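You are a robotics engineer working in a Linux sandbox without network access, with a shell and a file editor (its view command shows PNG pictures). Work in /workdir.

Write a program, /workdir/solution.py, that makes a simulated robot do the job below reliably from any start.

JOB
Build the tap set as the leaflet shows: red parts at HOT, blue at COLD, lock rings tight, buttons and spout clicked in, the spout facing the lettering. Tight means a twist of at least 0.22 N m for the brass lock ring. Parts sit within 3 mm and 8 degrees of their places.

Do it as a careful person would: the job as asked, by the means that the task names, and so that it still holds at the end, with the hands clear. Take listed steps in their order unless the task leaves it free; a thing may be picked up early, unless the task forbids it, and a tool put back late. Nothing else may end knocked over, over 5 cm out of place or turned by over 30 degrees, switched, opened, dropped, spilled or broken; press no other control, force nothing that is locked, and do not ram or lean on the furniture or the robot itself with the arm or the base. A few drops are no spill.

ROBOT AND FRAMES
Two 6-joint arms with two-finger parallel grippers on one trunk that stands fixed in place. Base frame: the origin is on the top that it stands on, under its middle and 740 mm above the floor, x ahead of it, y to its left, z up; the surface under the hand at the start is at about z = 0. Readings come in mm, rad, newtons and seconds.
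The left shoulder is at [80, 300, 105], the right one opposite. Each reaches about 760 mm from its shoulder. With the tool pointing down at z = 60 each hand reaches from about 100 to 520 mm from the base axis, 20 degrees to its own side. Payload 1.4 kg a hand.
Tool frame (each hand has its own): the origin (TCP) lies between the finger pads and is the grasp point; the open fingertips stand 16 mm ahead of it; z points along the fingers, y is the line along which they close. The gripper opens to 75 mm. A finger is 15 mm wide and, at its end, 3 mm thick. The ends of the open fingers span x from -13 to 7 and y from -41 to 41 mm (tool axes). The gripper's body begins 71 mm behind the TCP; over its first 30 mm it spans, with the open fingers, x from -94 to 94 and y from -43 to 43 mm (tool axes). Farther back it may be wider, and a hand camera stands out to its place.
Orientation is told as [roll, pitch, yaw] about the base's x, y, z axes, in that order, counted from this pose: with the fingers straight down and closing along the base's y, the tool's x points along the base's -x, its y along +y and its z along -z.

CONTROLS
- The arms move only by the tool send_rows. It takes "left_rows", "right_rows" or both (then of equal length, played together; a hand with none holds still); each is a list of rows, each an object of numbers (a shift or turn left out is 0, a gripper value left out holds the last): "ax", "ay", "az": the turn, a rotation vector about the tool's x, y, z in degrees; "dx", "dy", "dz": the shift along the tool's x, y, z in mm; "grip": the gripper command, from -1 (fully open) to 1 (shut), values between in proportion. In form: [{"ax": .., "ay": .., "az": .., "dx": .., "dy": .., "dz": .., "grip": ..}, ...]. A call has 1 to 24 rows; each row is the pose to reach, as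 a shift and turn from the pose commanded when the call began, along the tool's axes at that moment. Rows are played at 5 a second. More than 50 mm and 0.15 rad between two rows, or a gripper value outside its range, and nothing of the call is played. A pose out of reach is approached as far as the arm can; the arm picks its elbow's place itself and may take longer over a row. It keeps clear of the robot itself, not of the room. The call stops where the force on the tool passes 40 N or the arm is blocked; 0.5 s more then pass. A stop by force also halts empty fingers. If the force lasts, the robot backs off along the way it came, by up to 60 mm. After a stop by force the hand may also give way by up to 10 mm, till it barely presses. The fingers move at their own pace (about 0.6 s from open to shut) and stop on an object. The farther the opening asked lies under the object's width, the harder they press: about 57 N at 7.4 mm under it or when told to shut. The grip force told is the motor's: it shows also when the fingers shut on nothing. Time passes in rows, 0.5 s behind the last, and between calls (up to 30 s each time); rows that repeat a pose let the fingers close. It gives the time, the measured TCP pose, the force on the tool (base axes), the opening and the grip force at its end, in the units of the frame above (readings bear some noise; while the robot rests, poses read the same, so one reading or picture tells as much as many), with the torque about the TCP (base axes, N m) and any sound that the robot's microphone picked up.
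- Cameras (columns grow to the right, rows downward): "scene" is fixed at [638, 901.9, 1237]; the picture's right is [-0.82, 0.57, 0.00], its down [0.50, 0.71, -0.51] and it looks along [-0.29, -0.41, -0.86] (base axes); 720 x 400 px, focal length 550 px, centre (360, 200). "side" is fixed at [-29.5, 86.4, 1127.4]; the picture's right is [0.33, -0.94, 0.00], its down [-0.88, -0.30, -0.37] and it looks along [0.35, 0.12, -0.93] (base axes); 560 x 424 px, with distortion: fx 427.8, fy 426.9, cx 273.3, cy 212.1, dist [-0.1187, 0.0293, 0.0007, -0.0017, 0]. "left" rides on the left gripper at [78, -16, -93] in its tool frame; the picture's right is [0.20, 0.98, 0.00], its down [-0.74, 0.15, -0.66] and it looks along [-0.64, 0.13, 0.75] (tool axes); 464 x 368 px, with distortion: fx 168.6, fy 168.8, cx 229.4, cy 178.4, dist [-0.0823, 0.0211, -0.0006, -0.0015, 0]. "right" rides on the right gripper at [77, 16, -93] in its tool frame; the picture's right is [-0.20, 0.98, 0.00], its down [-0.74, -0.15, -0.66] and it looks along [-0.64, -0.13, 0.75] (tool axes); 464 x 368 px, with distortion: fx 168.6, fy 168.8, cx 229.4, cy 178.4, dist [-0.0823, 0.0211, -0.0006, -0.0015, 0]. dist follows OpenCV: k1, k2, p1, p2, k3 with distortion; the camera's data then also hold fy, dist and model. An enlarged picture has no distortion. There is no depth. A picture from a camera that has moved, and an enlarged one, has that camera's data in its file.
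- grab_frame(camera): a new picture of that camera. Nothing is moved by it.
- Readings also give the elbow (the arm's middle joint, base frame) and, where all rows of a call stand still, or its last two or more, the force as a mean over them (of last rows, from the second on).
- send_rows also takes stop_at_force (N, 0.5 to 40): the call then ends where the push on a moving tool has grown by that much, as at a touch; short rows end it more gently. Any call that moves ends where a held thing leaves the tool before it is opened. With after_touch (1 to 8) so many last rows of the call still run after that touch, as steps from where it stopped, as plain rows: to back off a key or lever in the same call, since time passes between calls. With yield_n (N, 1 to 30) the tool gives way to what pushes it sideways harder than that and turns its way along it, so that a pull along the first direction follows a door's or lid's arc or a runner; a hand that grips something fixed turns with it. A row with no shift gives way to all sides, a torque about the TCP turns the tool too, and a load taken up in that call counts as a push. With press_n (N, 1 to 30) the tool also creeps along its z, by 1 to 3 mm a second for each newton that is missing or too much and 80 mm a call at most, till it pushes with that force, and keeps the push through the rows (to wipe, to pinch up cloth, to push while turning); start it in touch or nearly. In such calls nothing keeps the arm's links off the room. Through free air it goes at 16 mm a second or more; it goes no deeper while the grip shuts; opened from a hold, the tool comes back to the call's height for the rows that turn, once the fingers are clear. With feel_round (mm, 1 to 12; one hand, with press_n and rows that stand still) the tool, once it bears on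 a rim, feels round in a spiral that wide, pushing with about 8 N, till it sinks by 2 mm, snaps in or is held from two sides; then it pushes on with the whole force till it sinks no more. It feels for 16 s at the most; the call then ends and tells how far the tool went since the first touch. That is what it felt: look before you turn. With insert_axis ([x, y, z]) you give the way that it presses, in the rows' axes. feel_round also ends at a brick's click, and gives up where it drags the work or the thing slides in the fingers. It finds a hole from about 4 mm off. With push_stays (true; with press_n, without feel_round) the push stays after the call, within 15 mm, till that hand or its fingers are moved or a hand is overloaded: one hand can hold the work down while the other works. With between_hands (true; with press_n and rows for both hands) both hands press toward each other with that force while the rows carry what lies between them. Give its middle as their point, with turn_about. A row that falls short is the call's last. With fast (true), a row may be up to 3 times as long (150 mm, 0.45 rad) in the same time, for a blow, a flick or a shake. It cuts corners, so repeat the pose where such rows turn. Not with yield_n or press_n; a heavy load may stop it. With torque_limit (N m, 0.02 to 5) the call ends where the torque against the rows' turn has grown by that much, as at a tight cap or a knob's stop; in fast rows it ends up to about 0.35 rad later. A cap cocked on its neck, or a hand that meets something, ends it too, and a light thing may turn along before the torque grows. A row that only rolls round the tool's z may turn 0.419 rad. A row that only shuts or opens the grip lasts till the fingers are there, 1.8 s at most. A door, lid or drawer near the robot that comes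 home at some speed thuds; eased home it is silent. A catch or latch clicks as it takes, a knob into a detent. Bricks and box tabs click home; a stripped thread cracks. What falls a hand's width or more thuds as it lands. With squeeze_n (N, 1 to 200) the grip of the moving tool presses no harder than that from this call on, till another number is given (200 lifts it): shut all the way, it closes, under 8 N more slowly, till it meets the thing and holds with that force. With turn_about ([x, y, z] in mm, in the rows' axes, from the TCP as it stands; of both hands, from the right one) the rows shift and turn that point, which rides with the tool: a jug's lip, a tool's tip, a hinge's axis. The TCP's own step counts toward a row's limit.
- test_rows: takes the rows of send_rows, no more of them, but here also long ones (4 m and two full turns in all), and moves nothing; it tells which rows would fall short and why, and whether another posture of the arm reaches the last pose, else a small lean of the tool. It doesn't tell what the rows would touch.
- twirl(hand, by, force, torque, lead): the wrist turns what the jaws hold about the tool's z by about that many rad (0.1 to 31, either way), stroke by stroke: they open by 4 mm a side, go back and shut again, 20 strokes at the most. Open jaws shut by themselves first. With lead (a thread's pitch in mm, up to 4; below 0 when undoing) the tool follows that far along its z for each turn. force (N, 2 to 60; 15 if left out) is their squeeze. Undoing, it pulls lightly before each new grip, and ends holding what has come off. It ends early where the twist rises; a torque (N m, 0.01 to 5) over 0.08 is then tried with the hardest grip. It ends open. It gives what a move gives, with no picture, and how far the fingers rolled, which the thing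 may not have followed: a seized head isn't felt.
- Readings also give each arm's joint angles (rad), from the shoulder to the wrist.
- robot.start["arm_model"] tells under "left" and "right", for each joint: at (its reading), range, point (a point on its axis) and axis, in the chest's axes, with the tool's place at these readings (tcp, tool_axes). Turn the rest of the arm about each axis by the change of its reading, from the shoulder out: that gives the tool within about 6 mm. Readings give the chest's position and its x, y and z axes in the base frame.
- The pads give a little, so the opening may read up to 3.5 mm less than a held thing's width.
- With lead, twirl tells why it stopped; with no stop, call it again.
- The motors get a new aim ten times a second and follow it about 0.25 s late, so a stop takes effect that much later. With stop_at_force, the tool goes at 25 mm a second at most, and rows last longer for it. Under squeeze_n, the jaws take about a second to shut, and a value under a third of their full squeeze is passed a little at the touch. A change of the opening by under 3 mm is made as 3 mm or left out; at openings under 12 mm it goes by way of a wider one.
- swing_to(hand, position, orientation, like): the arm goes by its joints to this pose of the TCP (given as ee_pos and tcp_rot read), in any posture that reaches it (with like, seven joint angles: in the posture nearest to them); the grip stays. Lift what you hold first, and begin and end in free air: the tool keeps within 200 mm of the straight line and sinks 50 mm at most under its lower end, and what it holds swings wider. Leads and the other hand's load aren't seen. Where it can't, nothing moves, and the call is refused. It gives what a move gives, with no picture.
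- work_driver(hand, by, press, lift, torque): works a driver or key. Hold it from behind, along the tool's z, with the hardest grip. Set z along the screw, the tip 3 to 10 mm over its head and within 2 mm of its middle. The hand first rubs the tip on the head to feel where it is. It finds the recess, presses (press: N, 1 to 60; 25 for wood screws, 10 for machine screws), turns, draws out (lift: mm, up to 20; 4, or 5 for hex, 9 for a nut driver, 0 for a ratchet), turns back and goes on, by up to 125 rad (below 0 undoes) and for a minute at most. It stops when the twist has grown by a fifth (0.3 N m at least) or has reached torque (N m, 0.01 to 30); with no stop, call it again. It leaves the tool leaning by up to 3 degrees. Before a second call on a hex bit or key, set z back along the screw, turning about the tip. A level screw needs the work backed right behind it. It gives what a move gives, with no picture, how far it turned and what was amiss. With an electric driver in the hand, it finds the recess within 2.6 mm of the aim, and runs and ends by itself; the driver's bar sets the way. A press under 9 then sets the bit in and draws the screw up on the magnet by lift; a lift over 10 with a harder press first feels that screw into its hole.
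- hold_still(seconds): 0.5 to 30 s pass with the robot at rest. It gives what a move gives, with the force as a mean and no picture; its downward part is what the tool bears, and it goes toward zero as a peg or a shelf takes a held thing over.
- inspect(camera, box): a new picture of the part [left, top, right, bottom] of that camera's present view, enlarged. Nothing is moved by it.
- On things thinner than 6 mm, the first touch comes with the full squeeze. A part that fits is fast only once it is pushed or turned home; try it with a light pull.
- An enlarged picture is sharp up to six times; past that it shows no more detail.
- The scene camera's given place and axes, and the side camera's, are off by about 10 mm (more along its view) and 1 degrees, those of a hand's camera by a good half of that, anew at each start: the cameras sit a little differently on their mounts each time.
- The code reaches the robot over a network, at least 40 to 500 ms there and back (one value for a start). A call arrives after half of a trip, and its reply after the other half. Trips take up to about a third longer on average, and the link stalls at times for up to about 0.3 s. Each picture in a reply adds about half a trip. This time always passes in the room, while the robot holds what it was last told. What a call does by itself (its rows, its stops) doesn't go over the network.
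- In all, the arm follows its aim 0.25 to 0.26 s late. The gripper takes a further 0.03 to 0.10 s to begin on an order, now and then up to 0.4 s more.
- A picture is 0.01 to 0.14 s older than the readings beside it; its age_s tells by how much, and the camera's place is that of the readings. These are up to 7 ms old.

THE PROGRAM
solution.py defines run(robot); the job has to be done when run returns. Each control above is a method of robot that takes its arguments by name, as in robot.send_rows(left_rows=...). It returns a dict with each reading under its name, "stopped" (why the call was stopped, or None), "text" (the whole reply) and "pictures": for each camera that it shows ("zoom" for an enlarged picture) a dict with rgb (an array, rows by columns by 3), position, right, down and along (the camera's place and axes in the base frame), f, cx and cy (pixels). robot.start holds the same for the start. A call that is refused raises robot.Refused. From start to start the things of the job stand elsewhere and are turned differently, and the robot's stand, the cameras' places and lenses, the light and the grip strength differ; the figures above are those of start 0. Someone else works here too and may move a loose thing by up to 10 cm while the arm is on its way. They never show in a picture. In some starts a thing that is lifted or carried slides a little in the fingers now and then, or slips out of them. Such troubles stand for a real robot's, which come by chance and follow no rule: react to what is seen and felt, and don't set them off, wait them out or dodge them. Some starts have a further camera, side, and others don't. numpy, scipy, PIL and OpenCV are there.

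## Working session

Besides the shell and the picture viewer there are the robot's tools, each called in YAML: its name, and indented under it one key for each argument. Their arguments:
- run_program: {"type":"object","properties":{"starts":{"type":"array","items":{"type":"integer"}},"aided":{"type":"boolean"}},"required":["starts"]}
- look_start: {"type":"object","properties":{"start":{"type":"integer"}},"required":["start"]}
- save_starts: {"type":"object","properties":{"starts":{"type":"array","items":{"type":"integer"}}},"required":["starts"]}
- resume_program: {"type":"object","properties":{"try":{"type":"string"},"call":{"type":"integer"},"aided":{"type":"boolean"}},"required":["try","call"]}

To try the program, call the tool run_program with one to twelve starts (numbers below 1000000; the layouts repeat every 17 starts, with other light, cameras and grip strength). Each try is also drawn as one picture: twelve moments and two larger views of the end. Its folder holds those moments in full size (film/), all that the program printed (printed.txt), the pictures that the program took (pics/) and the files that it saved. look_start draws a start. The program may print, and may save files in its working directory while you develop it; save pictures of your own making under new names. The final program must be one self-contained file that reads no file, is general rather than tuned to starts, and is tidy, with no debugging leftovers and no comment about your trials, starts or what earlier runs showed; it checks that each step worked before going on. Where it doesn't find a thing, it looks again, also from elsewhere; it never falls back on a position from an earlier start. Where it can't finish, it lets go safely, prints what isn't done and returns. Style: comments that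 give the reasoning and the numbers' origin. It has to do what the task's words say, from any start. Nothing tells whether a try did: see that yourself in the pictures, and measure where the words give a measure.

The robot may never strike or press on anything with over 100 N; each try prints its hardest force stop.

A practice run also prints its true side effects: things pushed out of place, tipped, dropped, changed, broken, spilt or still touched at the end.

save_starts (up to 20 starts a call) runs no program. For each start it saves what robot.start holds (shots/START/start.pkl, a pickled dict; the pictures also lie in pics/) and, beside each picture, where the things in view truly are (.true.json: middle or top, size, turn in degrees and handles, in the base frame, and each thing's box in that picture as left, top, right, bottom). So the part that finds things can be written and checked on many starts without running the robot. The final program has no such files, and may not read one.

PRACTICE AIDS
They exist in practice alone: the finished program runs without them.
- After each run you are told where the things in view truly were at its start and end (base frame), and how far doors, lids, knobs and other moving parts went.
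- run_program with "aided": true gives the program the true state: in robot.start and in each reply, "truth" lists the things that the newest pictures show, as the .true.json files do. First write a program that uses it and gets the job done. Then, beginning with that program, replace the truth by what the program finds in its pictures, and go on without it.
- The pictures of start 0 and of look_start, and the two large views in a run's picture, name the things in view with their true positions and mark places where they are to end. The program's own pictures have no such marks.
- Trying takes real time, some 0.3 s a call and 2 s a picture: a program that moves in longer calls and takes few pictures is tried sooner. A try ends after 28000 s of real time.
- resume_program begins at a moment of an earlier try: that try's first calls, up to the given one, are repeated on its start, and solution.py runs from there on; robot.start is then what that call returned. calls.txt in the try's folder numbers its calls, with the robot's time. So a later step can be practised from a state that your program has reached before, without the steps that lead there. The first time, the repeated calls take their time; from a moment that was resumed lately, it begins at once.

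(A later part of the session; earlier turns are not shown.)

```bash
cd /workdir; cat src/i_work.py; cat src/h_find.py
```

```text
# ----------------------------------------------------------------------------------------------
# Taking parts and setting them down
# ----------------------------------------------------------------------------------------------

FULL_GRIP = 200


class Picker(Finder):
    """Takes parts, carries them and sets them down."""

    def pinpoint(self, arm, thing, span=14):
        """Update a thing's pose, and return it just as this arm's camera sees it from close by. Moves are aimed
        at that pose, so the calibration's remaining errors drop out."""
        if thing.in_block:
            thing.pose = in_hole(thing.pose[:2, 3], heading(thing.pose[:3, 0]))
        view, others = zoom_on(arm, thing.shape, thing.pose, span), self.near(thing.middle, thing)
        about = shift(*thing.middle)
        upright = abs(thing.pose[2, 2]) > 0.99
        yaws = {0: [0], 90: np.arange(-40, 45, 10)}.get(thing.kind.period if upright else 360, [-8, -4, 0, 4, 8])
        guesses = about @ turn('z', yaws) @ inv(about) @ thing.pose
        # Far out and close to the foot, the calibration misses heights by 6 mm. A standing part is held to its
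        # tilt in the fit: seen from above, its top and its foot would else be taken for one another.
        tilt = 0.1 if thing.in_block else 0.3 if upright and thing.kind is not SPOUT else 3
        slack, offsets = [3, 3, 1.5 if tilt < 1 else 3, tilt, tilt, 5], grid((span, 1), (span, 1), (0, 1))
        fit = finest(best_fit(thing.shape, shift(z=z) @ guesses, offsets, view, slack, others=others)
                     for z in (0, -6, 6))
        if thing.kind is SPOUT and not thing.in_block and fit.quality < 0.65:      # it may lean at any angle
            second = refit_spout(self.cover(view, thing), Heights(self.standing(thing)), thing.pose, others)
            fit = finest([fit, Fit(SPOUT.shape, second.pose, [view], [3] * 6, others=others)])
        elif thing.kind is not SPOUT and thing.fallen:      # from afar, one way up may pass for another
            ray = unit(thing.middle - view.eye)
            second = finest(find_resting(thing.kind, rest, view, ray, thing.level, others) for rest in thing.kind.rests)
            fit = second if second.quality > fit.quality + 0.02 else fit
        self.note('seen', thing, view, fit)
        if fit.quality < GOOD_FIT:
            raise Trouble('the %s is not where it was' % thing.kind.name)
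        thing.pose = shift(z=thing.level) @ thing.kind.grounded(fit.pose)      # a picture tells heights worst
        return fit.pose

    def look_in_hand(self, arm):
        """Measure how the part sits in the fingers: it may have slid along the pads or turned between them. The
        pads leave it little freedom in the other ways, except that the spout's round tube can roll."""
        thing = arm.load
        if not holds(arm):
            raise Trouble('the %s is not in the fingers' % thing.kind.name)
        view = zoom_on(arm, thing.shape, arm.pose @ arm.held, 8)
        spread = [4, 1, 4, 6, 8, 6] if thing.kind is SPOUT else [3, 0.7, 3, 1.2, 4, 0.7 if thing.kind in VALVES else 3]
        pinch, others = view.hand @ shift(z=TIP / 2), self.near(view.hand[:3, 3])
        fit = likeliest_fit(thing.shape, view.hand @ arm.held, pinch, np.array(spread), view, others)
        self.note('held', thing, view, fit)
        arm.held = inv(view.hand) @ fit.pose

    def go_over(self, arm, thing, tool, opening):
        """Bring the open fingers to the doorstep of this pose at a thing, if the robot allows the pose. It counts
        as failed till the work there is done."""
        self.busy = arm, thing
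        self.failed_grips.append((arm, tool))
        self.log('grip', arm.name, thing.kind.name, thing.middle, 'lean', angle(tool[:3, 2], -UP), 'opening', opening)
        if self.heights(arm).clearance(arm.pose, hand_cloud(opening), 2) < 0:      # they straddle a valve's pin
            arm.glide(line(arm.pose, backed(arm, arm.pose, HOVER), 9.0))
        arm.set_grip(opening)
        self.log('spare', arm.spare(arm.motors(tool), opening))
        return self.travel(arm, backed(arm, tool, HOVER), arm.inward(tool))

    def go_in(self, arm, goal):
        """From its doorstep, go to a pose among things."""
        arm.settle(backed(arm, goal, HOVER - 10), 1.5, 2)
        arm.reach(goal)
        self.log('in', gap(goal, arm.pose))
        if norm(gap(arm.pose, goal)[:3]) > 4:
            raise Trouble('the fingers met something on their way')

    def approach(self, arm, thing, tool, opening):
        """Go to the doorstep of this pose of the tool, which is given in a thing's frame, and look at the thing.
        Returns its pose as seen, or None if the plan needs thinking over, as when it lies much differently."""
        planned = thing.pose @ tool
        if not self.go_over(arm, thing, planned, opening):
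            return None
        seen = self.pinpoint(arm, thing)
        change = gap(planned, thing.pose @ tool)
        if norm(change[:3]) > 9 or norm(change[3:]) > 7:
            self.failed_grips.pop()
            return None
        return seen if arm.allows([backed(arm, seen @ tool, HOVER - 10), seen @ tool]) else None

    def close_on(self, arm, thing, seen, number):
        """From close by, go to a grip on a thing at the pose where it was seen, and shut the fingers."""
        before, after, _, width, _ = (values[number] for values in thing.kind.grips)
        self.go_in(arm, seen @ before)
        # The pads centre the part and set it square; the hand's other errors stay in the grip.
        arm.held = step(gap(arm.pose, seen @ before) * [1, 0, 1, 0, 1, 0]) @ inv(after)
        arm.set_grip(0, squeeze_n=FULL_GRIP)
        if not width - 4 < arm.opening < width + 2.5:      # the pads give by up to 3.5 mm
            raise Trouble('the fingers shut to %.0f mm on the %s' % (arm.opening, thing.kind.name))
        arm.load = thing
        self.failed_grips.pop()

    def take(self, arm, thing, number):
        """Take a part and lift it. False if the grip needs thinking over."""
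        seen = self.approach(arm, thing, thing.kind.grips.before[number], thing.kind.grips.openings[number])
        if seen is None:
            return False
        self.close_on(arm, thing, seen, number)
        if thing.in_block:      # lifted as it leans, it could jam in its hole and take the block along
            pivot = arm.pose @ arm.held @ shift(z=10)
            arm.reach(pivot @ turn('y', HOLE_LEAN) @ inv(pivot) @ arm.pose)
        self.lift(arm)
        self.look_in_hand(arm)
        return True

    def lift(self, arm):
        """Raise the part in the fingers. One that reaches under the deck is first slid out; one on a seat or in
        the block, which no short slide frees, rises straight till it is free."""
        heights, shape = self.heights(arm), arm.load.shape
        points = carry(arm.pose @ arm.held, cloud(shape, shape.radius / 15))
        buried = -heights.clearance(np.eye(4), points, 2)
        if buried > 12:
            slides = shift(*grid((24, 3), (24, 3), (0, 1)).T) @ shift(z=2)
            free = (heights.clearance(slides, points, 6) > -8) & (arm.room(slides @ arm.pose) > 2)
            free &= heights.clearance(slides @ arm.pose, hand_cloud(round(arm.opening)), 2) > -3
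            if free.any():
                arm.glide(line(arm.pose, min(slides[free], key=norm) @ arm.pose, 4.0))
            elif buried > LIFT - 8:
                arm.glide(line(arm.pose, shift(z=buried + 8 - LIFT) @ arm.pose, 7.0))
        arm.glide(line(arm.pose, raised(arm, arm.pose), 7.0))

    def let_go(self, arm, back, opening=0.0):
        """Open the fingers with no strain left in the arm, and draw them back."""
        arm.glide([arm.pose])
        if arm.load:
            arm.load.pose, arm.load = arm.pose @ arm.held, None
        arm.set_grip(max(opening_for(arm.opening), opening))
        arm.glide(line(arm.pose, backed(arm, arm.pose, back), 9.0))

    def set_down(self, arm, pose):
        """Set the part in the fingers on the table. The table is felt for, since its height is known to 4 mm only."""
        thing = arm.load
        self.travel(arm, shift(z=LIFT) @ pose @ inv(arm.held))
        self.look_in_hand(arm)
        arm.reach(shift(z=8) @ pose @ inv(arm.held), 2.0)
        self.lower(arm, pose, -8.0, 3.0)
        self.let_go(arm, HOVER)
        thing.pose = thing.kind.grounded(thing.pose)

    def lower(self, arm, frame, bottom, stride=6.0):
        """Lower the part in the fingers over the frame, a stride at a time, which presses with some 4 N at
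        most. Returns its height over the frame when it has reached the bottom or stopped sinking."""
        height = height_over(frame, arm)
        while height > bottom + 0.7:
            before, way = height, np.linspace(height, max(height - stride, bottom), 3)[1:]
            arm.glide(shift(z=way) @ frame @ inv(arm.held), push=[0, 1.5])
            height = height_over(frame, arm)
            if before - height < 0.8:
                break
        return height

    def put_aside(self, arm):
        """Set the part in the fingers down at a free place, or else back where it was taken."""
        thing, back = arm.load, arm.load.pose
        if self.heights(arm).clearance(arm.pose @ arm.held, cloud(thing.shape, thing.shape.radius / 15), 2) < 15:
            self.lift(arm)
        self.look_in_hand(arm)
        poses = self.free_places(thing, self.heights(arm))
        prospects = self.prospects(thing, poses, (), ())
        cost, _, pose = self.resting_place(arm, thing, inv(arm.held)[None], np.zeros(1), poses, prospects)
        self.set_down(arm, pose if np.isfinite(cost) else back)

    def push_out(self, thing, arm, opening, tool, way, slide):
        """Slide a part as best_push has planned it."""
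        behind = inv(thing.pose) @ tool
        seen = self.approach(arm, thing, behind, opening)
        if seen is not None:
            tool = shift(*(seen @ behind)[:3, 3] - tool[:3, 3]) @ tool
            self.go_in(arm, tool)
            arm.glide([*line(tool, shift(*way) @ tool, 3.0), shift(*way - 2 * unit(way)) @ tool])
            self.log('pushed', gap(shift(*way) @ tool, arm.pose))
            thing.pose = shift(*slide) @ thing.pose
            arm.glide(line(arm.pose, backed(arm, arm.pose, HOVER), 9.0))

    def fetch(self, kind, y):
        """Get a part of this kind into the main hand with a grip that can fit it. A part that lies too far,
        on its side or hemmed in is first moved, by either hand, to where it lies better."""
        for _ in range(12):
            thing = self.loose(kind, self.deck @ shift(y=y))
            cost, number = self.direct_grip(thing, y)
            toppled = kind is not SPOUT and thing.pose[2, 2] < 0.95
            cost += 150 * toppled      # a hand that leans far fits a part less surely
            # An easy grip costs some 30. A move has its own risks, so it has to save a good deal.
            detour = np.inf
            if cost > 100:
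                detour, arm, other_number, pose = self.way_up(thing) if toppled else self.better_place(thing, y)
            least = min(cost, detour + 50)
            push = self.best_push(thing) if least > (1000 if toppled else 170) else (np.inf,)
            self.log('costs', cost, detour, push[0])
            if push[0] < least:
                self.log('push', push[2], push[5], angle(push[3][:3, 2], -UP))
                self.push_out(thing, *push[1:])
            elif detour + 50 < cost:
                self.log('move to', pose[:3, 3], angle(pose[:3, 2], UP))
                if self.take(arm, thing, other_number):
                    self.set_down(arm, pose)
                    if toppled and pose[2, 2] < 0.999:      # it falls or rolls to some rest
                        self.search_anew(thing)
                    self.park(self.other(self.main))
            elif number is None:
                self.busy = self.main, thing
                raise Trouble('neither hand can take the %s where it lies' % kind.name)
            elif self.take(self.main, thing, number):
                return thing
        raise Trouble('no grip on the %s lets it be fitted' % kind.name)


def holds(arm):
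    return arm.opening > arm.load.kind.grips.widths.min() - 4


def height_over(frame, arm):
    return (arm.pose @ arm.held)[2, 3] - frame[2, 3]
# ----------------------------------------------------------------------------------------------
# Finding things
# ----------------------------------------------------------------------------------------------

COUNTS = {BLOCK: 1, SPOUT: 1, RED_VALVE: 1, BLUE_VALVE: 1, RING: 2, BELL: 2, HANDLE: 2,
          RED_BUTTON: 1, BLUE_BUTTON: 1, COLLAR: 1}


class Finder(Bench):
    """Takes the hands through free air and finds the things with their cameras."""

    def travel(self, arm, goal, *then):
        """Take the hand, with its load, to a pose; the other arm gets out of the way first. If more poses are to
        follow, it sets out only where the robot allows them. Returns whether it did."""
        self.park(self.other(arm))
        return self.route(arm, goal, *then)

    def park(self, arm):
        if norm(gap(arm.pose, self.parked(arm))[:3]) > 30:
            self.route(arm, self.parked(arm))

    def go_to_look(self, arm, goal):
        """Whether the hand has got to a pose for looking. There are always other such poses to try."""
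        try:
            self.travel(arm, goal)
        except Trouble as trouble:
            self.log('NO LOOK', trouble)
            return False
        return True

    def route(self, arm, goal, *then):
        points = hand_cloud(round(arm.opening))[::3]
        if arm.load:
            points = np.vstack([points, carry(arm.held, cloud(arm.load.shape, arm.load.shape.radius / 4))])
        tallest = SPOUT if SPOUT in self.missing() else RED_VALVE
        way = plan_route(arm, goal, self.heights(arm), points, tallest.shape.high[2])
        if then and not arm.allows([*way, *then]):
            return False
        arm.sag *= 0.5 ** (norm(gap(arm.pose, goal)[:3]) / 150)      # the sag differs from place to place
        arm.follow(way, 3)
        return True

    # -- the beginning

    def begin(self):
        """Raise the hands, find the deck and the leaflet, and calibrate both arms on the deck."""
        calibration = Calibration(self.arms)
        for arm in self.arms:
            arm.follow(line(arm.pose, shift(z=45) @ arm.pose @ turn('y', -10)), 0)
            for facing, lean in ((0, 30), (-20, 45), (-40, 20)):      # dark things behind the fingers can hide them
                arm.follow(arm.joint_way(arm.pose, arm.around(facing, 230, 230, lean)), 3)
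                if calibration.see_fingers(arm):
                    break
            else:
                raise Trouble('the %s camera does not show its fingers' % arm.name)
        self.find_deck(calibration)
        self.choose(min(self.arms, key=lambda arm: norm(arm.base - calibration.deck[:3, 3])))
        main, helper = self.main, self.other(self.main)
        # These poses spread the joints over the range in which the work is done; the hand stays over the deck.
        for x, y, z, lean, spin, aside in (
                (-70, 0, 170, 25, 0, 0), (-40, -80, 125, 15, 35, 0), (-50, 80, 125, 15, -35, 10),
                (-90, 0, 115, 0, 0, -12), (-20, 0, 150, 30, -30, -15), (-20, 60, 140, 25, 40, 15),
                (-60, -60, 110, 8, -20, 15), (-10, 0, 110, 15, 0, 0)):
            point = carry(calibration.deck, [x, y, z])
            self.see_deck(calibration, main, tool_at(point, heading(point - main.base) + spin, lean) @ turn('x', aside))
        self.see_leaflet()
        for arm in (main, helper):
            for _ in range(5):
                self.see_deck(calibration, arm, self.new_posture(calibration, arm))
        self.log('deck', self.deck[:3, 3], heading(self.deck[:3, 0]), *(arm.errors for arm in self.arms))

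    def new_posture(self, calibration, arm):
        """A pose that shows the deck well, with the joints as unlike those of the earlier sightings as may be."""
        poses, seen = self.lookouts(arm, carry(self.deck, grid((45, 45), (130, 65), (0, 1)) + 3 * UP))
        reads = [read for owner, read, *_ in calibration.sightings if owner is arm]
        earlier = arm.joints(np.array([arm.first, *reads]))
        novelty = norm((arm.joints(poses)[:, None] - earlier) * [1.5, 1, 1, 1, 1, 0.4], axis=-1).min(axis=1)
        return poses[np.argmax(novelty * np.minimum(seen.mean(axis=1), 0.6) ** 2)]

    def find_deck(self, calibration):
        places = (0, 230, 230, 30), (-25, 230, 230, 30), (0, 180, 180, 12), (-45, 200, 200, 20)
        for place, arm in itertools.product(places, self.arms):
            arm.follow(arm.joint_way(arm.pose, arm.around(*place)), 3)
            view = arm.look()
            # Before the calibration, the camera's place is known to some 10 mm and 3 degrees.
            fits = [Fit(DECK, guess, [view], [10, 10, 10, 3, 3, 3], (5, 4, 3, 2, 1, 0.5, 0.3))
                    for guess in deck_guesses(view)]
            fits = [fit for fit in fits if fit.quality > 0.6 and fit.pose[0, 0] > 0]      # lettering on the near side
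            arm.follow(arm.joint_way(arm.pose, self.parked(arm)), 0)
            if fits:
                calibration.add(view, finest(fits))
                self.deck = calibration.deck
                return
        raise Trouble('the deck is not found')

    def see_deck(self, calibration, arm, pose):
        """Add a sighting of the deck from this pose, each half of it in a picture of its own."""
        if arm.room(pose) < 3 or not self.go_to_look(arm, pose):
            return
        points, lens = cloud(DECK, 10.0), arm.lens()
        halves = [carry(self.deck, points[side * points[:, 1] > -10]) for side in (1, -1)]
        views = [arm.zoom(box_round(lens, half)) for half in halves if lens.inside(lens.project(half)).any()]
        if views:
            # An arm's first sighting may be off by 4 degrees of its wrist, so it begins with a search.
            guess = self.deck
            if not any(sighting[0] is arm for sighting in calibration.sightings):
                offsets = grid((48, 3), (48, 3), (0, 1)) @ views[0].pose[:3, :3].T
                scores = sum(edge_scores(DECK, guess, offsets, view, 4.0, view.own()) for view in views)
                guess = shift(*offsets[scores.argmax()]) @ guess
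            fit = Fit(DECK, guess, views, [5, 5, 5, 2, 2, 2], (4, 2, 1, 0.5, 0.3, 0.2))
            self.note('deck', Thing(Kind('deck', DECK, 0), self.deck), views[0], fit)
            if fit.quality > GOOD_FIT:
                calibration.add(views[0], fit)
                self.deck = calibration.deck
                self.hot_side += sum(lettering(view, fit.pose) for view in views)

    def see_leaflet(self):
        arm, covers = self.main, []
        for turned in (20, -20, 0, 40, -40):
            facing = heading(self.deck[:3, 3] - arm.base) * arm.side + turned
            arm.follow(arm.joint_way(arm.pose, arm.around(facing, 250, 220, 25)), 3)
            covers.append(self.cover(arm.look()))
            if len(covers) > 1:
                pose, lighter = find_leaflet(covers, self.deck)
                self.log('leaflet', pose[:3, 3], heading(pose[:3, 0]), lighter)
                if lighter > 0.15:
                    break
        self.things.append(Thing(LEAFLET, pose))

    # -- the search

    def cover(self, view, without=None):
        limbs = [limb for arm in self.arms for limb in arm.limbs(arm.pose)]
        return Cover(view, self.standing(without) + view.own()[:1] + limbs)

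    def missing(self):
        return [kind for kind, count in COUNTS.items() if sum(thing.kind is kind for thing in self.things) < count]

    def search(self, looks, fallen=False, near=None):
        """Look round till nothing is missing, each time from where most is seen of what is least known. A thing
        that was lost is first looked for near its last place; if it has fallen, it may lie any way up, and also
        on the deck or the block."""
        spots = grid((700, 30), (900, 30), (0, 1))
        spots = spots[self.within_reach(spots)]
        spots = np.vstack([spots + 8 * UP, spots + 120 * UP])
        wanted = (spots[:, 2] < 50) * (1.0 if near is None else 0.02 + closeness(spots, near, 90))
        for _ in range(looks):
            if not self.missing():
                break
            choices = [(arm, *self.lookouts(arm, spots)) for arm in self.arms]
            gains = [seen @ wanted * (1.0 if arm is self.main else 0.7) for arm, _, seen in choices]
            k = int(gains[1].max() > gains[0].max())
            arm, poses, seen = choices[k]
            if self.go_to_look(arm, poses[gains[k].argmax()]):
                wanted *= 1 - 0.8 * seen[gains[k].argmax()]
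                for place in self.scan(arm, fallen):
                    wanted += 0.3 * closeness(spots, place, 45)
        self.lost = [thing for thing in self.lost if thing.kind in self.missing()]

    def lookouts(self, arm, spots):
        """Many safe poses for looking, and for each how well it shows each spot, from 0 to 1."""
        heights = self.heights(arm)
        # The helping arm is not swung outward, where the table ends. Unseen things may stand 140 mm high.
        outward = 110 if arm is self.main else 5
        poses = arm.around(*RANDOM.uniform([-70, 130, 150, 5, -110], [outward, 420, 300, 45, 110], (1000, 5)).T)
        poses = poses[arm.room(poses) > 6]
        hands = carry(poses, hand_cloud(75)[::3])
        poses = poses[np.min(hands[..., 2] - np.maximum(heights.at(hands, 24) + 25, 155), axis=1) > 0]
        cameras = poses @ arm.mount
        x, y, z = np.moveaxis(carry(inv(cameras), spots), -1, 0)
        far = np.sqrt(x * x + y * y + z * z)
        # Only that half of the picture counts which is free of the fingers.
        seen = (np.abs(x) < 1.1 * z) & (y < -0.03 * z) & (y > -0.85 * z)
        seen = seen * np.clip((620 - far) / 250, 0, 1) * np.clip((cameras[:, 2, 3:] / far - 0.42) / 0.3, 0, 1)
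        return poses, seen * heights.shows(cameras[:, :3, 3], spots)

    def scan(self, arm, fallen):
        """Look closely at all that is neither known nor bare in this arm's view. Returns the places of coloured
        patches that remain unexplained."""
        view, riddles = arm.look(), []
        self.note('scan', view, None, None)
        if BLOCK in self.missing():
            self.see_block(arm, view)
        for holder in [thing for thing in self.things if thing.kind is BLOCK and SPOUT in self.missing()]:
            self.see_standing(arm, view, holder.pose)
        for level in (0.0, DECK_HEIGHT, BLOCK.shape.high[2]) if fallen else (0.0,):
            ground, bare = self.bare(view, level)
            odd = oddities(view, bare) * bare if bare.sum() > 100 else np.zeros(1)
            for _ in range(20):
                strength = cv2.GaussianBlur(odd, (0, 0), 3.0)
                if strength.max() < 0.2 or not self.missing():
                    break
                at = np.unravel_index(strength.argmax(), strength.shape)
                if self.identify(arm, view, unit(ground[at] - view.eye), level, fallen):
                    odd *= self.bare(view, level)[1]
                elif np.abs(tones(view)[at][0]) > 0.3:
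                    riddles.append(ground[at])
                odd *= norm(ground - ground[at], axis=-1) > 28
        return riddles

    def bare(self, view, level):
        """Each pixel's place at this level, and whether nothing but a surface there is expected in it."""
        pixels = np.moveaxis(np.indices(view.size[::-1])[::-1], 0, -1).astype(float)
        ground = view.at_height(pixels, level)
        steep = norm(ground - view.eye, axis=-1) < 2.3 * (view.eye[2] - level)
        steep &= pixels[..., 1] < view.centre[1] + 25
        flat = np.abs(Heights(self.standing()).at(ground, 2) - level) < 3
        return ground, steep & flat & self.within_reach(ground) & self.cover(view).shows(ground, pixels)

    def see_block(self, arm, wide):
        places, widths = blobs(wide, coloured(wide, WOOD) & self.bare(wide, 0.0)[1], 20.0)
        if len(widths) and widths.max() > 70:
            place = places[widths.argmax()]
            view = arm.zoom(box_round(wide, place + grid((115, 115), (115, 115), (0, 1)), 0))
            fit = find_resting(BLOCK, BLOCK.rests[0], view, unit(place - view.eye), 0.0, self.near(place), 42.0)
            self.accept(view, [(BLOCK, fit)], 0.0)

    def see_standing(self, arm, wide, holder):
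        others = self.near(holder[:3, 3])
        fit = find_standing(holder, wide, others)
        self.log('standing', fit.quality)
        if fit.quality > 0.25 and wide.inside(wide.project(carry(fit.pose, SPOUT.shape.middle))):
            view = zoom_on(arm, SPOUT.shape, fit.pose, 20)
            self.accept(view, [(SPOUT, find_standing(holder, view, others))], HOLE_FLOOR)

    def see_lying(self, arm, wide, ray):
        if SPOUT not in self.missing():
            return False
        heights = Heights(self.standing())
        poses, score = find_spout(self.cover(wide), heights, spouts_on(wide, ray))
        self.log('spout score', score)
        if score < 0.4 or not wide.inside(wide.project(carry(poses[0], SPOUT.shape.middle))):
            return False
        view = zoom_on(arm, SPOUT.shape, poses[0], 15)
        fit = refit_spout(self.cover(view), heights, poses[0], self.near(poses[0, :3, 3]))
        return self.accept(view, [(SPOUT, fit)], 0.0)

    def near(self, place, without=None):
        return [(shape, pose) for shape, pose in self.standing(without)
                if norm(carry(pose, shape.middle) - place) < shape.radius + 150]

    def identify(self, arm, wide, ray, level, fallen):
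        """Find out which of the missing things lies on this ray, if any."""
        place = wide.on_ray(ray, level + 15)
        view, others = arm.zoom(box_round(wide, place + grid((45, 45), (45, 45), (30, 30)), 0)), self.near(place)
        self.note('seed', view, (ray, level, [k.name for k in self.missing()]), None)
        close = np.zeros(view.size[::-1], np.uint8)
        cv2.circle(close, view.project(place).astype(int), int(42 * view.scale(place)), 1, -1)
        speck = 15 * view.scale(place) ** 2      # 15 square millimetres
        shown = {m for m in (RED, BLUE, BRASS, GOLD, CHROME) if np.sum(coloured(view, m) * close) > speck}
        kinds = [kind for kind in self.missing() if kind is not SPOUT and shown >= set(kind.shape.materials)]
        fits = [(kind, find_resting(kind, rest, view, ray, level, others))
                for kind in kinds for rest in kind.rests[:None if fallen else 1]]
        return self.accept(view, fits, level, fallen) or self.see_lying(arm, wide, ray)

    def accept(self, view, fits, level, fallen=False):
        """Add the best of these (kind, fit) to the known things, if both its edges and its colours are right.
        It has to fit better if much of it is hidden, or if it is large and lies free, as chance edges then do more."""
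        for kind, fit in sorted(fits, key=lambda pair: -pair[1].quality):
            share, colours = appearance(view, kind.shape, fit.pose, self.near(fit.pose[:3, 3]) + view.own())
            self.note('try', Thing(kind, fit.pose), view, fit, colours, share)
            strict = share < 0.7 or (kind in (SPOUT, BLOCK) and not level)
            if fit.quality > GOOD_FIT + 0.13 * strict and colours > 0.3 and share > 0.4:
                self.things.append(Thing(kind, kind.seen_resting(fit.pose, view.eye, level), fallen))
                self.log('FOUND', kind.name, self.things[-1].middle)
                return True
        return False

    def search_anew(self, thing):
        """Look for a part, any way up, round its last place. The block may have been moved together with a spout
        that stood in it."""
        gone = [thing] + [other for other in self.things if other.kind is BLOCK and thing.kind is SPOUT]
        self.things, self.busy = [other for other in self.things if other not in gone], None
        self.lost += gone
        self.search(8, True, thing.middle)

    def loose(self, kind, seat):
        """The part of this kind to be fitted next: the one nearest to its seat."""
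        for looks, fallen in ((0, False), (8, False), (8, True)):
            self.search(looks, fallen)
            found = [thing for thing in self.things if thing.kind is kind and not thing.fitted]
            if found:
                return min(found, key=lambda thing: norm(thing.middle - seat[:3, 3]))
        raise Trouble('no loose %s is found' % kind.name)

    def note(self, *values): pass

    def log(self, *values): pass


def closeness(spots, place, reach):
    return np.exp(-0.5 * (norm(spots[:, :2] - place[:2], axis=1) / reach) ** 2)


def oddities(view, bare):
    """From 0 to 1, how much each pixel differs from the bare surface round it. Chrome shows by its
    highlights only, and shadows, which are darker but keep their tint, do not count."""
    levels = tones(view) - np.median(tones(view)[bare], axis=0)
    levels[~bare] = 0
    around = cv2.medianBlur(np.clip(levels[..., 2] * 80 + 128, 0, 255).astype(np.uint8), 51) / 80 - 1.6
    odd = np.maximum(np.hypot(levels[..., 0], 1.5 * levels[..., 1]) - 0.15, levels[..., 2] - around - 0.12)
    return np.clip(odd / 0.2, 0, 1).astype(np.float32)
```

```bash
cd /workdir; for n in 3001 3002 3006; do echo == $n; awk '/STEP silver spout/{f=1} f' runs/066_start$n/log.txt | cut -c1-210 | head -90; done
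```

```text
== 3001
== 3002
== 3006
```

run_program:
  starts: [3003,3012,3013]
  aided: true

```text
start 3003: the program ran to its end; ended at 1187 s after 778 calls; force stops 0; side effects: none; picture: runs/067_start3003/film.png
truly, at the start (base frame, mm): red valve middle [133.0, -234.0, 38.0], turned -38.0 degrees; silver bell cover middle [183.0, -586.0, 19.0], turned -167.0 degrees; gold cross handle middle [502.0, -705.0, 11.0], turned 87.0 degrees; blue valve middle [191.0, -16.0, 38.0], turned -179.0 degrees; silver bell cover middle [522.0, -559.0, 19.0], turned 139.0 degrees; gold cross handle middle [135.0, -414.0, 11.0], turned 25.0 degrees; gold spout collar middle [205.0, 70.0, 7.0], turned -13.0 degrees; brass lock ring middle [111.0, 47.0, 8.0], turned 85.0 degrees; red button middle [175.0, -174.0, 6.0], turned 10.0 degrees; brass lock ring middle [356.0, 40.0, 8.0], turned 118.0 degrees; blue button middle [268.0, -322.0, 6.0], turned -102.0 degrees; silver spout middle [441.0, -70.0, 27.0], turned 10.0 degrees; tap set leaflet middle [623.0, -239.0, 133.0], turned -90.0 degrees; valve block middle [356.0, -66.0, 13.0], turned -95.0 degrees
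truly, at the end (base frame, mm): red valve middle [339.0, -200.0, 86.0], turned 180.0 degrees; silver bell cover middle [339.0, -400.0, 75.0], turned -125.0 degrees; gold cross handle middle [339.0, -400.0, 105.0], turned 89.0 degrees; blue valve middle [339.0, -400.0, 86.0], turned 90.0 degrees; silver bell cover middle [340.0, -200.0, 75.0], turned 174.0 degrees; gold cross handle middle [339.0, -200.0, 105.0], turned 0.0 degrees; gold spout collar middle [339.0, -300.0, 63.0], turned -79.0 degrees; brass lock ring middle [339.0, -400.0, 69.0], turned -38.0 degrees; red button middle [339.0, -200.0, 122.0], turned 32.0 degrees; brass lock ring middle [339.0, -200.0, 69.0], turned 140.0 degrees; blue button middle [339.0, -400.0, 122.0], turned 152.0 degrees; silver spout middle [302.0, -300.0, 116.0], turned -89.0 degrees
spout: the spout is not where it was
The tap set is built.

start 3012: the program ran to its end; ended at 2231 s after 1460 calls; force stops 0; side effects: none; picture: runs/067_start3012/film.png
truly, at the start (base frame, mm): red valve middle [406.0, 212.0, 38.0], turned 127.0 degrees; silver bell cover middle [292.0, 0.0, 19.0], turned -34.0 degrees; gold cross handle middle [409.0, -98.0, 11.0], turned -110.0 degrees; blue valve middle [148.0, 221.0, 38.0], turned 67.0 degrees; silver bell cover middle [422.0, 98.0, 19.0], turned 153.0 degrees; gold cross handle middle [232.0, -191.0, 11.0], turned -39.0 degrees; gold spout collar middle [118.0, 492.0, 7.0], turned 169.0 degrees; brass lock ring middle [230.0, 620.0, 8.0], turned -41.0 degrees; red button middle [209.0, 435.0, 6.0], turned 31.0 degrees; brass lock ring middle [361.0, 636.0, 8.0], turned -96.0 degrees; blue button middle [183.0, 266.0, 6.0], turned 34.0 degrees;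 silver spout middle [362.0, 413.0, 44.0], turned 69.0 degrees; tap set leaflet middle [627.0, 214.0, 133.0], turned -102.0 degrees; valve block middle [344.0, 508.0, 13.0], turned -89.0 degrees
truly, at the end (base frame, mm): red valve middle [339.0, 350.0, 86.0], turned 90.0 degrees; silver bell cover middle [339.0, 150.0, 75.0], turned -16.0 degrees; gold cross handle middle [339.0, 350.0, 105.0], turned -89.0 degrees; silver bell cover middle [338.0, 350.0, 75.0], turned -106.0 degrees; gold cross handle middle [339.0, 150.0, 105.0], turned -90.0 degrees; gold spout collar middle [118.0, 492.0, 7.0], turned 169.0 degrees; brass lock ring middle [339.0, 150.0, 69.0], turned 180.0 degrees; red button middle [209.0, 435.0, 6.0], turned 31.0 degrees; brass lock ring middle [339.0, 350.0, 69.0], turned -154.0 degrees; blue button middle [183.0, 266.0, 6.0], turned 34.0 degrees; silver spout middle [362.0, 413.0, 44.0], turned 69.0 degrees; valve block middle [344.0, 508.0, 13.0], turned -89.0 degrees
lock ring: the lock ring is not where it was
cross handle: the left arm stopped: stopped in row 9 (left hand): the held thing left the tool; the commanded pose is now the measured one
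cross handle: the cross handle does not sit at its place
cross handle: neither hand can take the cross handle where it lies
cross handle: the cross handle is not where it was
cross handle: no loose cross handle is found
cross handle: no loose cross handle is found
cross handle: no loose cross handle is found
cross handle: no loose cross handle is found
Not done: the cross handle is not fitted, nor is any part that comes after it.

start 3013: the program ran to its end; ended at 1426 s after 846 calls; force stops 0; side effects: none; picture: runs/067_start3013/film.png
truly, at the start (base frame, mm): red valve middle [378.0, 172.0, 38.0], turned -134.0 degrees; silver bell cover middle [155.0, -507.0, 19.0], turned 120.0 degrees; gold cross handle middle [506.0, -594.0, 11.0], turned 55.0 degrees; blue valve middle [252.0, -388.0, 38.0], turned 50.0 degrees; silver bell cover middle [315.0, -556.0, 19.0], turned 134.0 degrees; gold cross handle middle [311.0, -679.0, 11.0], turned -101.0 degrees; gold spout collar middle [177.0, 60.0, 7.0], turned -168.0 degrees; brass lock ring middle [189.0, 136.0, 8.0], turned -95.0 degrees; red button middle [145.0, -206.0, 6.0], turned -70.0 degrees; brass lock ring middle [354.0, 55.0, 8.0], turned -17.0 degrees; blue button middle [253.0, -213.0, 6.0], turned -129.0 degrees; silver spout middle [476.0, 8.0, 14.0], turned 50.0 degrees; tap set leaflet middle [629.0, -317.0, 133.0], turned -89.0 degrees; valve block middle [353.0, -33.0, 13.0], turned -86.0 degrees
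truly, at the end (base frame, mm): red valve middle [339.0, -200.0, 86.0], turned 179.0 degrees; silver bell cover middle [339.0, -401.0, 75.0], turned 165.0 degrees; gold cross handle middle [339.0, -200.0, 105.0], turned 89.0 degrees; silver bell cover middle [339.0, -200.0, 75.0], turned -179.0 degrees; gold cross handle middle [339.0, -400.0, 105.0], turned -90.0 degrees; gold spout collar middle [340.0, -300.0, 63.0], turned 119.0 degrees; brass lock ring middle [339.0, -400.0, 69.0], turned -108.0 degrees; red button middle [339.0, -200.0, 122.0], turned -54.0 degrees; brass lock ring middle [339.0, -200.0, 69.0], turned -74.0 degrees; blue button middle [339.0, -400.0, 122.0], turned -149.0 degrees; silver spout middle [302.0, -300.0, 116.0], turned -90.0 degrees; valve block middle [353.0, -33.0, 13.0], turned -86.0 degrees
cross handle: the cross handle is not where it was
The tap set is built.
```

```bash
cd /workdir; grep MEM runs/067_start30*/log.txt | cut -c1-200; awk '/STEP cross handle/{f=1} f' runs/067_start3012/log.txt | grep -v " try \| seed " | cut -c1-230 | head -120
```

```text
runs/067_start3003/log.txt:   1 MEM 102 now 102 ['build', 'begin', 'follow', 'aim', 'play', 'play']
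runs/067_start3003/log.txt:   5 MEM 142 now 124 ['build', 'begin', 'follow', 'aim', 'play', 'play']
runs/067_start3003/log.txt:  12 MEM 166 now 139 ['see_deck', 'go_to_look', 'travel', 'route', 'plan_route', 'allows']
runs/067_start3003/log.txt:  45 MEM 373 now 172 ['see_deck', 'go_to_look', 'travel', 'route', 'plan_route', 'allows']
runs/067_start3003/log.txt: 888 MEM 414 now 328 ['insert', 'reach', 'glide', 'aim', 'play', 'play']
runs/067_start3003/log.txt: 987 MEM 480 now 402 ['insert', 'reach', 'glide', 'aim', 'play', 'play']
runs/067_start3003/log.txt:1070 MEM 515 now 373 ['search', 'scan', 'identify', 'see_lying', 'zoom_on', 'zoom']
runs/067_start3012/log.txt:   1 MEM 102 now 102 ['build', 'begin', 'follow', 'aim', 'play', 'play']
runs/067_start3012/log.txt:   5 MEM 143 now 124 ['build', 'begin', 'follow', 'aim', 'play', 'play']
runs/067_start3012/log.txt:  11 MEM 165 now 139 ['go_to_look', 'travel', 'park', 'route', 'plan_route', 'allows']
runs/067_start3012/log.txt:  42 MEM 377 now 170 ['see_deck', 'go_to_look', 'travel', 'route', 'plan_route', 'allows']
runs/067_start3013/log.txt:   1 MEM 102 now 102 ['build', 'begin', 'follow', 'aim', 'play', 'play']
runs/067_start3013/log.txt:   6 MEM 138 now 124 ['build', 'begin', 'follow', 'aim', 'play', 'play']
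runs/067_start3013/log.txt:  15 MEM 166 now 139 ['see_deck', 'go_to_look', 'travel', 'route', 'plan_route', 'allows']
runs/067_start3013/log.txt:  46 MEM 374 now 172 ['see_deck', 'go_to_look', 'travel', 'route', 'plan_route', 'allows']
runs/067_start3013/log.txt:1108 MEM 434 now 348 ['insert', 'reach', 'glide', 'aim', 'play', 'play']
runs/067_start3013/log.txt:1152 MEM 489 now 409 ['insert', 'reach', 'glide', 'aim', 'play', 'play']
runs/067_start3013/log.txt:1414 MEM 507 now 409 ['run', 'build', 'straighten', 'look_on_seat', 'zoom_on', 'zoom']
 867 STEP cross handle 100.00
 867 costs 56.98 inf inf
 867 grip left cross handle [408.17 -98.03  11.49] lean 23.27 opening 73.00
 869 spare 204.89
 873 #118 seen cross handle 0.65 [-0.44  2.26 -3.57  0.06 -0.9  -0.3 ]
 882 in [ 0.12 -0.51 -0.49 -0.08  0.02  0.06]
 885 #119 held cross handle 0.63 [ 1.27 -2.22 -1.18  0.52 -0.62  0.04] [ 4.2   1.27 19.75]
 896 #120 held cross handle 0.66 [ 0.04 -0.18 -0.09 -0.07 -0.2  -0.17] [ 4.07  1.31 19.9 ]
 896 #121 seat seat 0.62 [-0.09 -0.53 -0.95  0.04  0.02 -0.04]
 910 low [-0.25  0.74 38.01 -0.19  0.03  0.05] [0. 0.]
 914 #122 seat seat 0.65 [-0.12 -0.03 -0.58  0.04 -0.02  0.04]
 914 #123 on cross handle 0.65 [-0.2   0.77  0.69 -1.21  0.22  0.28]
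 914 confirm [-0.2   0.77  0.69 -1.21  0.22  0.31]
 914 STEP cross handle -100.00
 914 costs 144.29 28.70 inf
 914 move to [142.43  32.95   0.  ] 0.00
 914 grip right cross handle [ 232.36 -191.98   11.55] lean 1.70 opening 73.00
 920 spare 34.05
 929 #124 seen cross handle 0.68 [ 0.75  1.63  4.61  0.13 -1.05  0.12]
 934 in [-0.34 -0.4  -0.67  0.1  -0.18 -0.19]
 938 #125 held cross handle 0.68 [ 1.33  0.27 -1.44  0.51 -1.7   0.05] [-0.92  0.27 20.61]
 943 #126 held cross handle 0.68 [ 0.02 -0.04 -0.04 -0.12  0.05  0.05] [-0.95  0.23 20.66]
 958 costs 22.37 inf inf
 958 grip left cross handle [143.94  33.3   11.34] lean 7.74 opening 73.00
 960 spare 46.97
 968 #127 seen cross handle 0.69 [-1.68  3.    4.59 -0.16  0.55  0.14]
 975 in [-0.24  0.63 -0.08 -0.11  0.13 -0.08]
 978 #128 held cross handle 0.67 [ 0.98 -2.82 -1.44 -0.36  0.26  0.2 ] [-0.39  0.98 20.24]
 983 >> send_rows {'stopped': 'stopped in row 9 (left hand): the held thing left the tool; the commanded pose is now the measured one'}
 984 TROUBLE the left arm stopped: stopped in row 9 (left hand): the held thing left the tool; the commanded pose is now the measured one
 994 #129 seat seat 0.67 [-0.45 -0.39  0.28 -0.07  0.01  0.07]
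 994 #130 on cross handle 0.24 [-1.23  0.27  3.18 -1.17 -4.18 41.81]
 998 #131 seat seat 0.66 [ 0.25  0.56 -0.64  0.03  0.13  0.19]
 998 #132 on cross handle 0.20 [-0.04  0.22 23.69  7.16  1.56 11.92]
1001 #133 seat seat 0.63 [ 0.81  1.28  0.46 -0.01 -0.12  0.24]
1001 #134 on cross handle 0.19 [ -0.2    0.02  31.12   3.59  -2.48 -35.84]
1008 #135 scan left [302. 271. 331.] cpu 105
1016 #143 scan left [211. 267. 288.] cpu 108
1024 #157 scan left [131. 361. 276.] cpu 112
1035 #175 scan left [205. 447. 300.] cpu 118
1051 #210 scan left [217. 439. 330.] cpu 129
1066 #241 scan left [195. 443. 312.] cpu 139
1087 #275 scan left [290. 261. 342.] cpu 150
1112 #326 scan left [113. 355. 275.] cpu 164
1112 STEP cross handle -100.00
1121 #329 scan left [259. 458. 296.] cpu 165
1133 #332 scan left [281. 149. 286.] cpu 167
1133 FOUND cross handle [45.1  76.58 11.48]
1133 costs 82.03 inf inf
1133 grip left cross handle [45.1  76.58 11.48] lean 31.23 opening 73.00
1136 spare 6.58
1140 #335 seen cross handle 0.46 [-0.29  2.15 -1.07 -0.42  0.17  0.11]
1145 in [-0.48 -0.42 -0.03  0.37 -0.17  0.04]
1147 MOVED gold cross handle [42. 77. 11.] -> [40. 78. 11.] yaw 144.0 144.0 tilt 180 since 1145
1149 #336 held cross handle 0.52 [-2.45 -1.17 -1.07 -0.21  0.53  0.18] [ 6.71  1.17 22.58]
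1162 #337 held cross handle 0.54 [ 0.07 -0.    0.13  0.02  0.23 -0.01] [ 6.71  1.18 22.43]
1162 #338 seat seat 0.67 [-0.49 -0.2  -0.09  0.13  0.12 -0.08]
1173 low [ 1.49  0.13 34.13 -0.25 -0.52 -0.22] [-0.  0.]
1177 #339 seat seat 0.67 [-0.77  0.06  0.2   0.08  0.14 -0.08]
1177 #340 on cross handle 0.37 [-0.25  0.18 -4.31 -1.9   0.41  1.63]
1180 #341 seat seat 0.65 [ 0.04  0.91 -0.08 -0.03  0.08  0.08]
1180 #342 on cross handle 0.54 [ 1.06 -0.03 -4.29 -0.13  2.04  0.47]
1184 #343 seat seat 0.66 [ 0.06 -0.41  0.03  0.07 -0.05 -0.09]
1184 #344 on cross handle 0.52 [ 0.88 -0.31 -4.52  0.2   1.64  0.29]
1184 TROUBLE the cross handle does not sit at its place
1194 #345 seat seat 0.63 [ 0.38 -0.42  0.79 -0.02 -0.06  0.01]
1194 #346 on cross handle 0.50 [ 0.43 -0.38 -5.08  0.13  1.97  0.5 ]
1198 #347 seat seat 0.66 [-0.02  1.13  0.35 -0.07 -0.17  0.34]
1198 #348 on cross handle 0.32 [-0.56 -1.46 -2.86 -5.17 -4.32 -7.18]
1202 #349 seat seat 0.66 [-0.27 -0.83  0.5  -0.13 -0.01 -0.22]
1202 #350 on cross handle 0.41 [-0.29  0.09 -4.73 -0.65  0.6  -2.6 ]
1210 #351 scan left [298.  53. 323.] cpu 176
1219 #363 scan left [140.  54. 301.] cpu 180
1225 #365 scan left [276. 127. 288.] cpu 181
1225 FOUND cross handle [352.35 154.87  67.75]
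1225 STEP cross handle -100.00
1225 costs inf 441.21 inf
1225 move to [ 381.   -155.12   27.74] 78.01
1225 grip right cross handle [352.35 154.87  67.75] lean 53.53 opening 73.00
1236 spare 82.58
1247 #385 seen cross handle 0.56 [  21.83    5.4    19.98 -154.7    91.84   -1.68]
1247 costs 56.21 inf inf
1247 grip left cross handle [374.28 149.35  67.58] lean 0.19 opening 73.00
1250 spare 102.56
1262 #386 seen cross handle 0.47 [ -5.82  14.    -0.44  27.5  -32.84 -49.25]
1262 costs inf inf inf
1262 TROUBLE neither hand can take the cross handle where it lies
1274 #387 seat seat 0.61 [-0.08 -0.31  0.63 -0.04 -0.03  0.01]
1274 #388 on cross handle 0.48 [-0.75  0.08 -4.97 -0.2  -1.73 -3.82]
1278 #389 seat seat 0.63 [ 0.62  0.68  0.29 -0.01 -0.07  0.12]
1278 #390 on cross handle 0.49 [-0.13  0.21 -5.26 -0.4  -1.98 -3.13]
1281 #391 seat seat 0.66 [ 0.62  0.35  0.34 -0.1   0.01  0.09]
1281 #392 on cross handle 0.47 [-0.21  0.38 -4.98  0.17 -1.69 -2.56]
1287 #393 scan left [307. 242. 305.] cpu 196
1287 FOUND cross handle [345.21 131.25  67.93]
1287 STEP cross handle -100.00
1287 costs inf 383.08 inf
1287 move to [ 455.31 -127.42   23.81] 74.60
1287 grip right cross handle [345.21 131.25  67.93] lean 57.62 opening 73.00
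1298 spare 212.56
1313 #410 seen cross handle 0.43 [-39.35  -4.09  -8.8    0.35  -0.61  25.28]
1313 costs inf 370.96 inf
1313 move to [250.18  20.35  24.23] 75.89
1313 grip right cross handle [340.27  92.28  68.01] lean 57.31 opening 73.00
1318 spare 188.19
1322 #411 seen cross handle 0.38 [-15.64 -16.51  -7.73   2.04  -0.19  24.81]
1322 TROUBLE the cross handle is not where it was
1341 #412 scan left [183.  33. 335.] cpu 210
1348 #417 scan left [248. 164. 257.] cpu 211
1360 #435 scan left [232.  97. 364.] cpu 216
1375 #440 scan right [276. -91. 265.] cpu 218
1395 #460 scan left [207. 225. 288.] cpu 223
1408 #490 scan left [169. 332. 264.] cpu 231
1419 #512 scan left [254. 114. 273.] cpu 237
1430 #530 scan left [186. 167. 315.] cpu 242
1430 STEP cross handle -100.00
1441 #545 scan left [242. 115. 268.] cpu 247
1451 #549 scan left [227. 475. 260.] cpu 248
1460 #552 scan left [231. 363. 276.] cpu 249
1473 #554 scan right [ 259. -138.  284.] cpu 251
```

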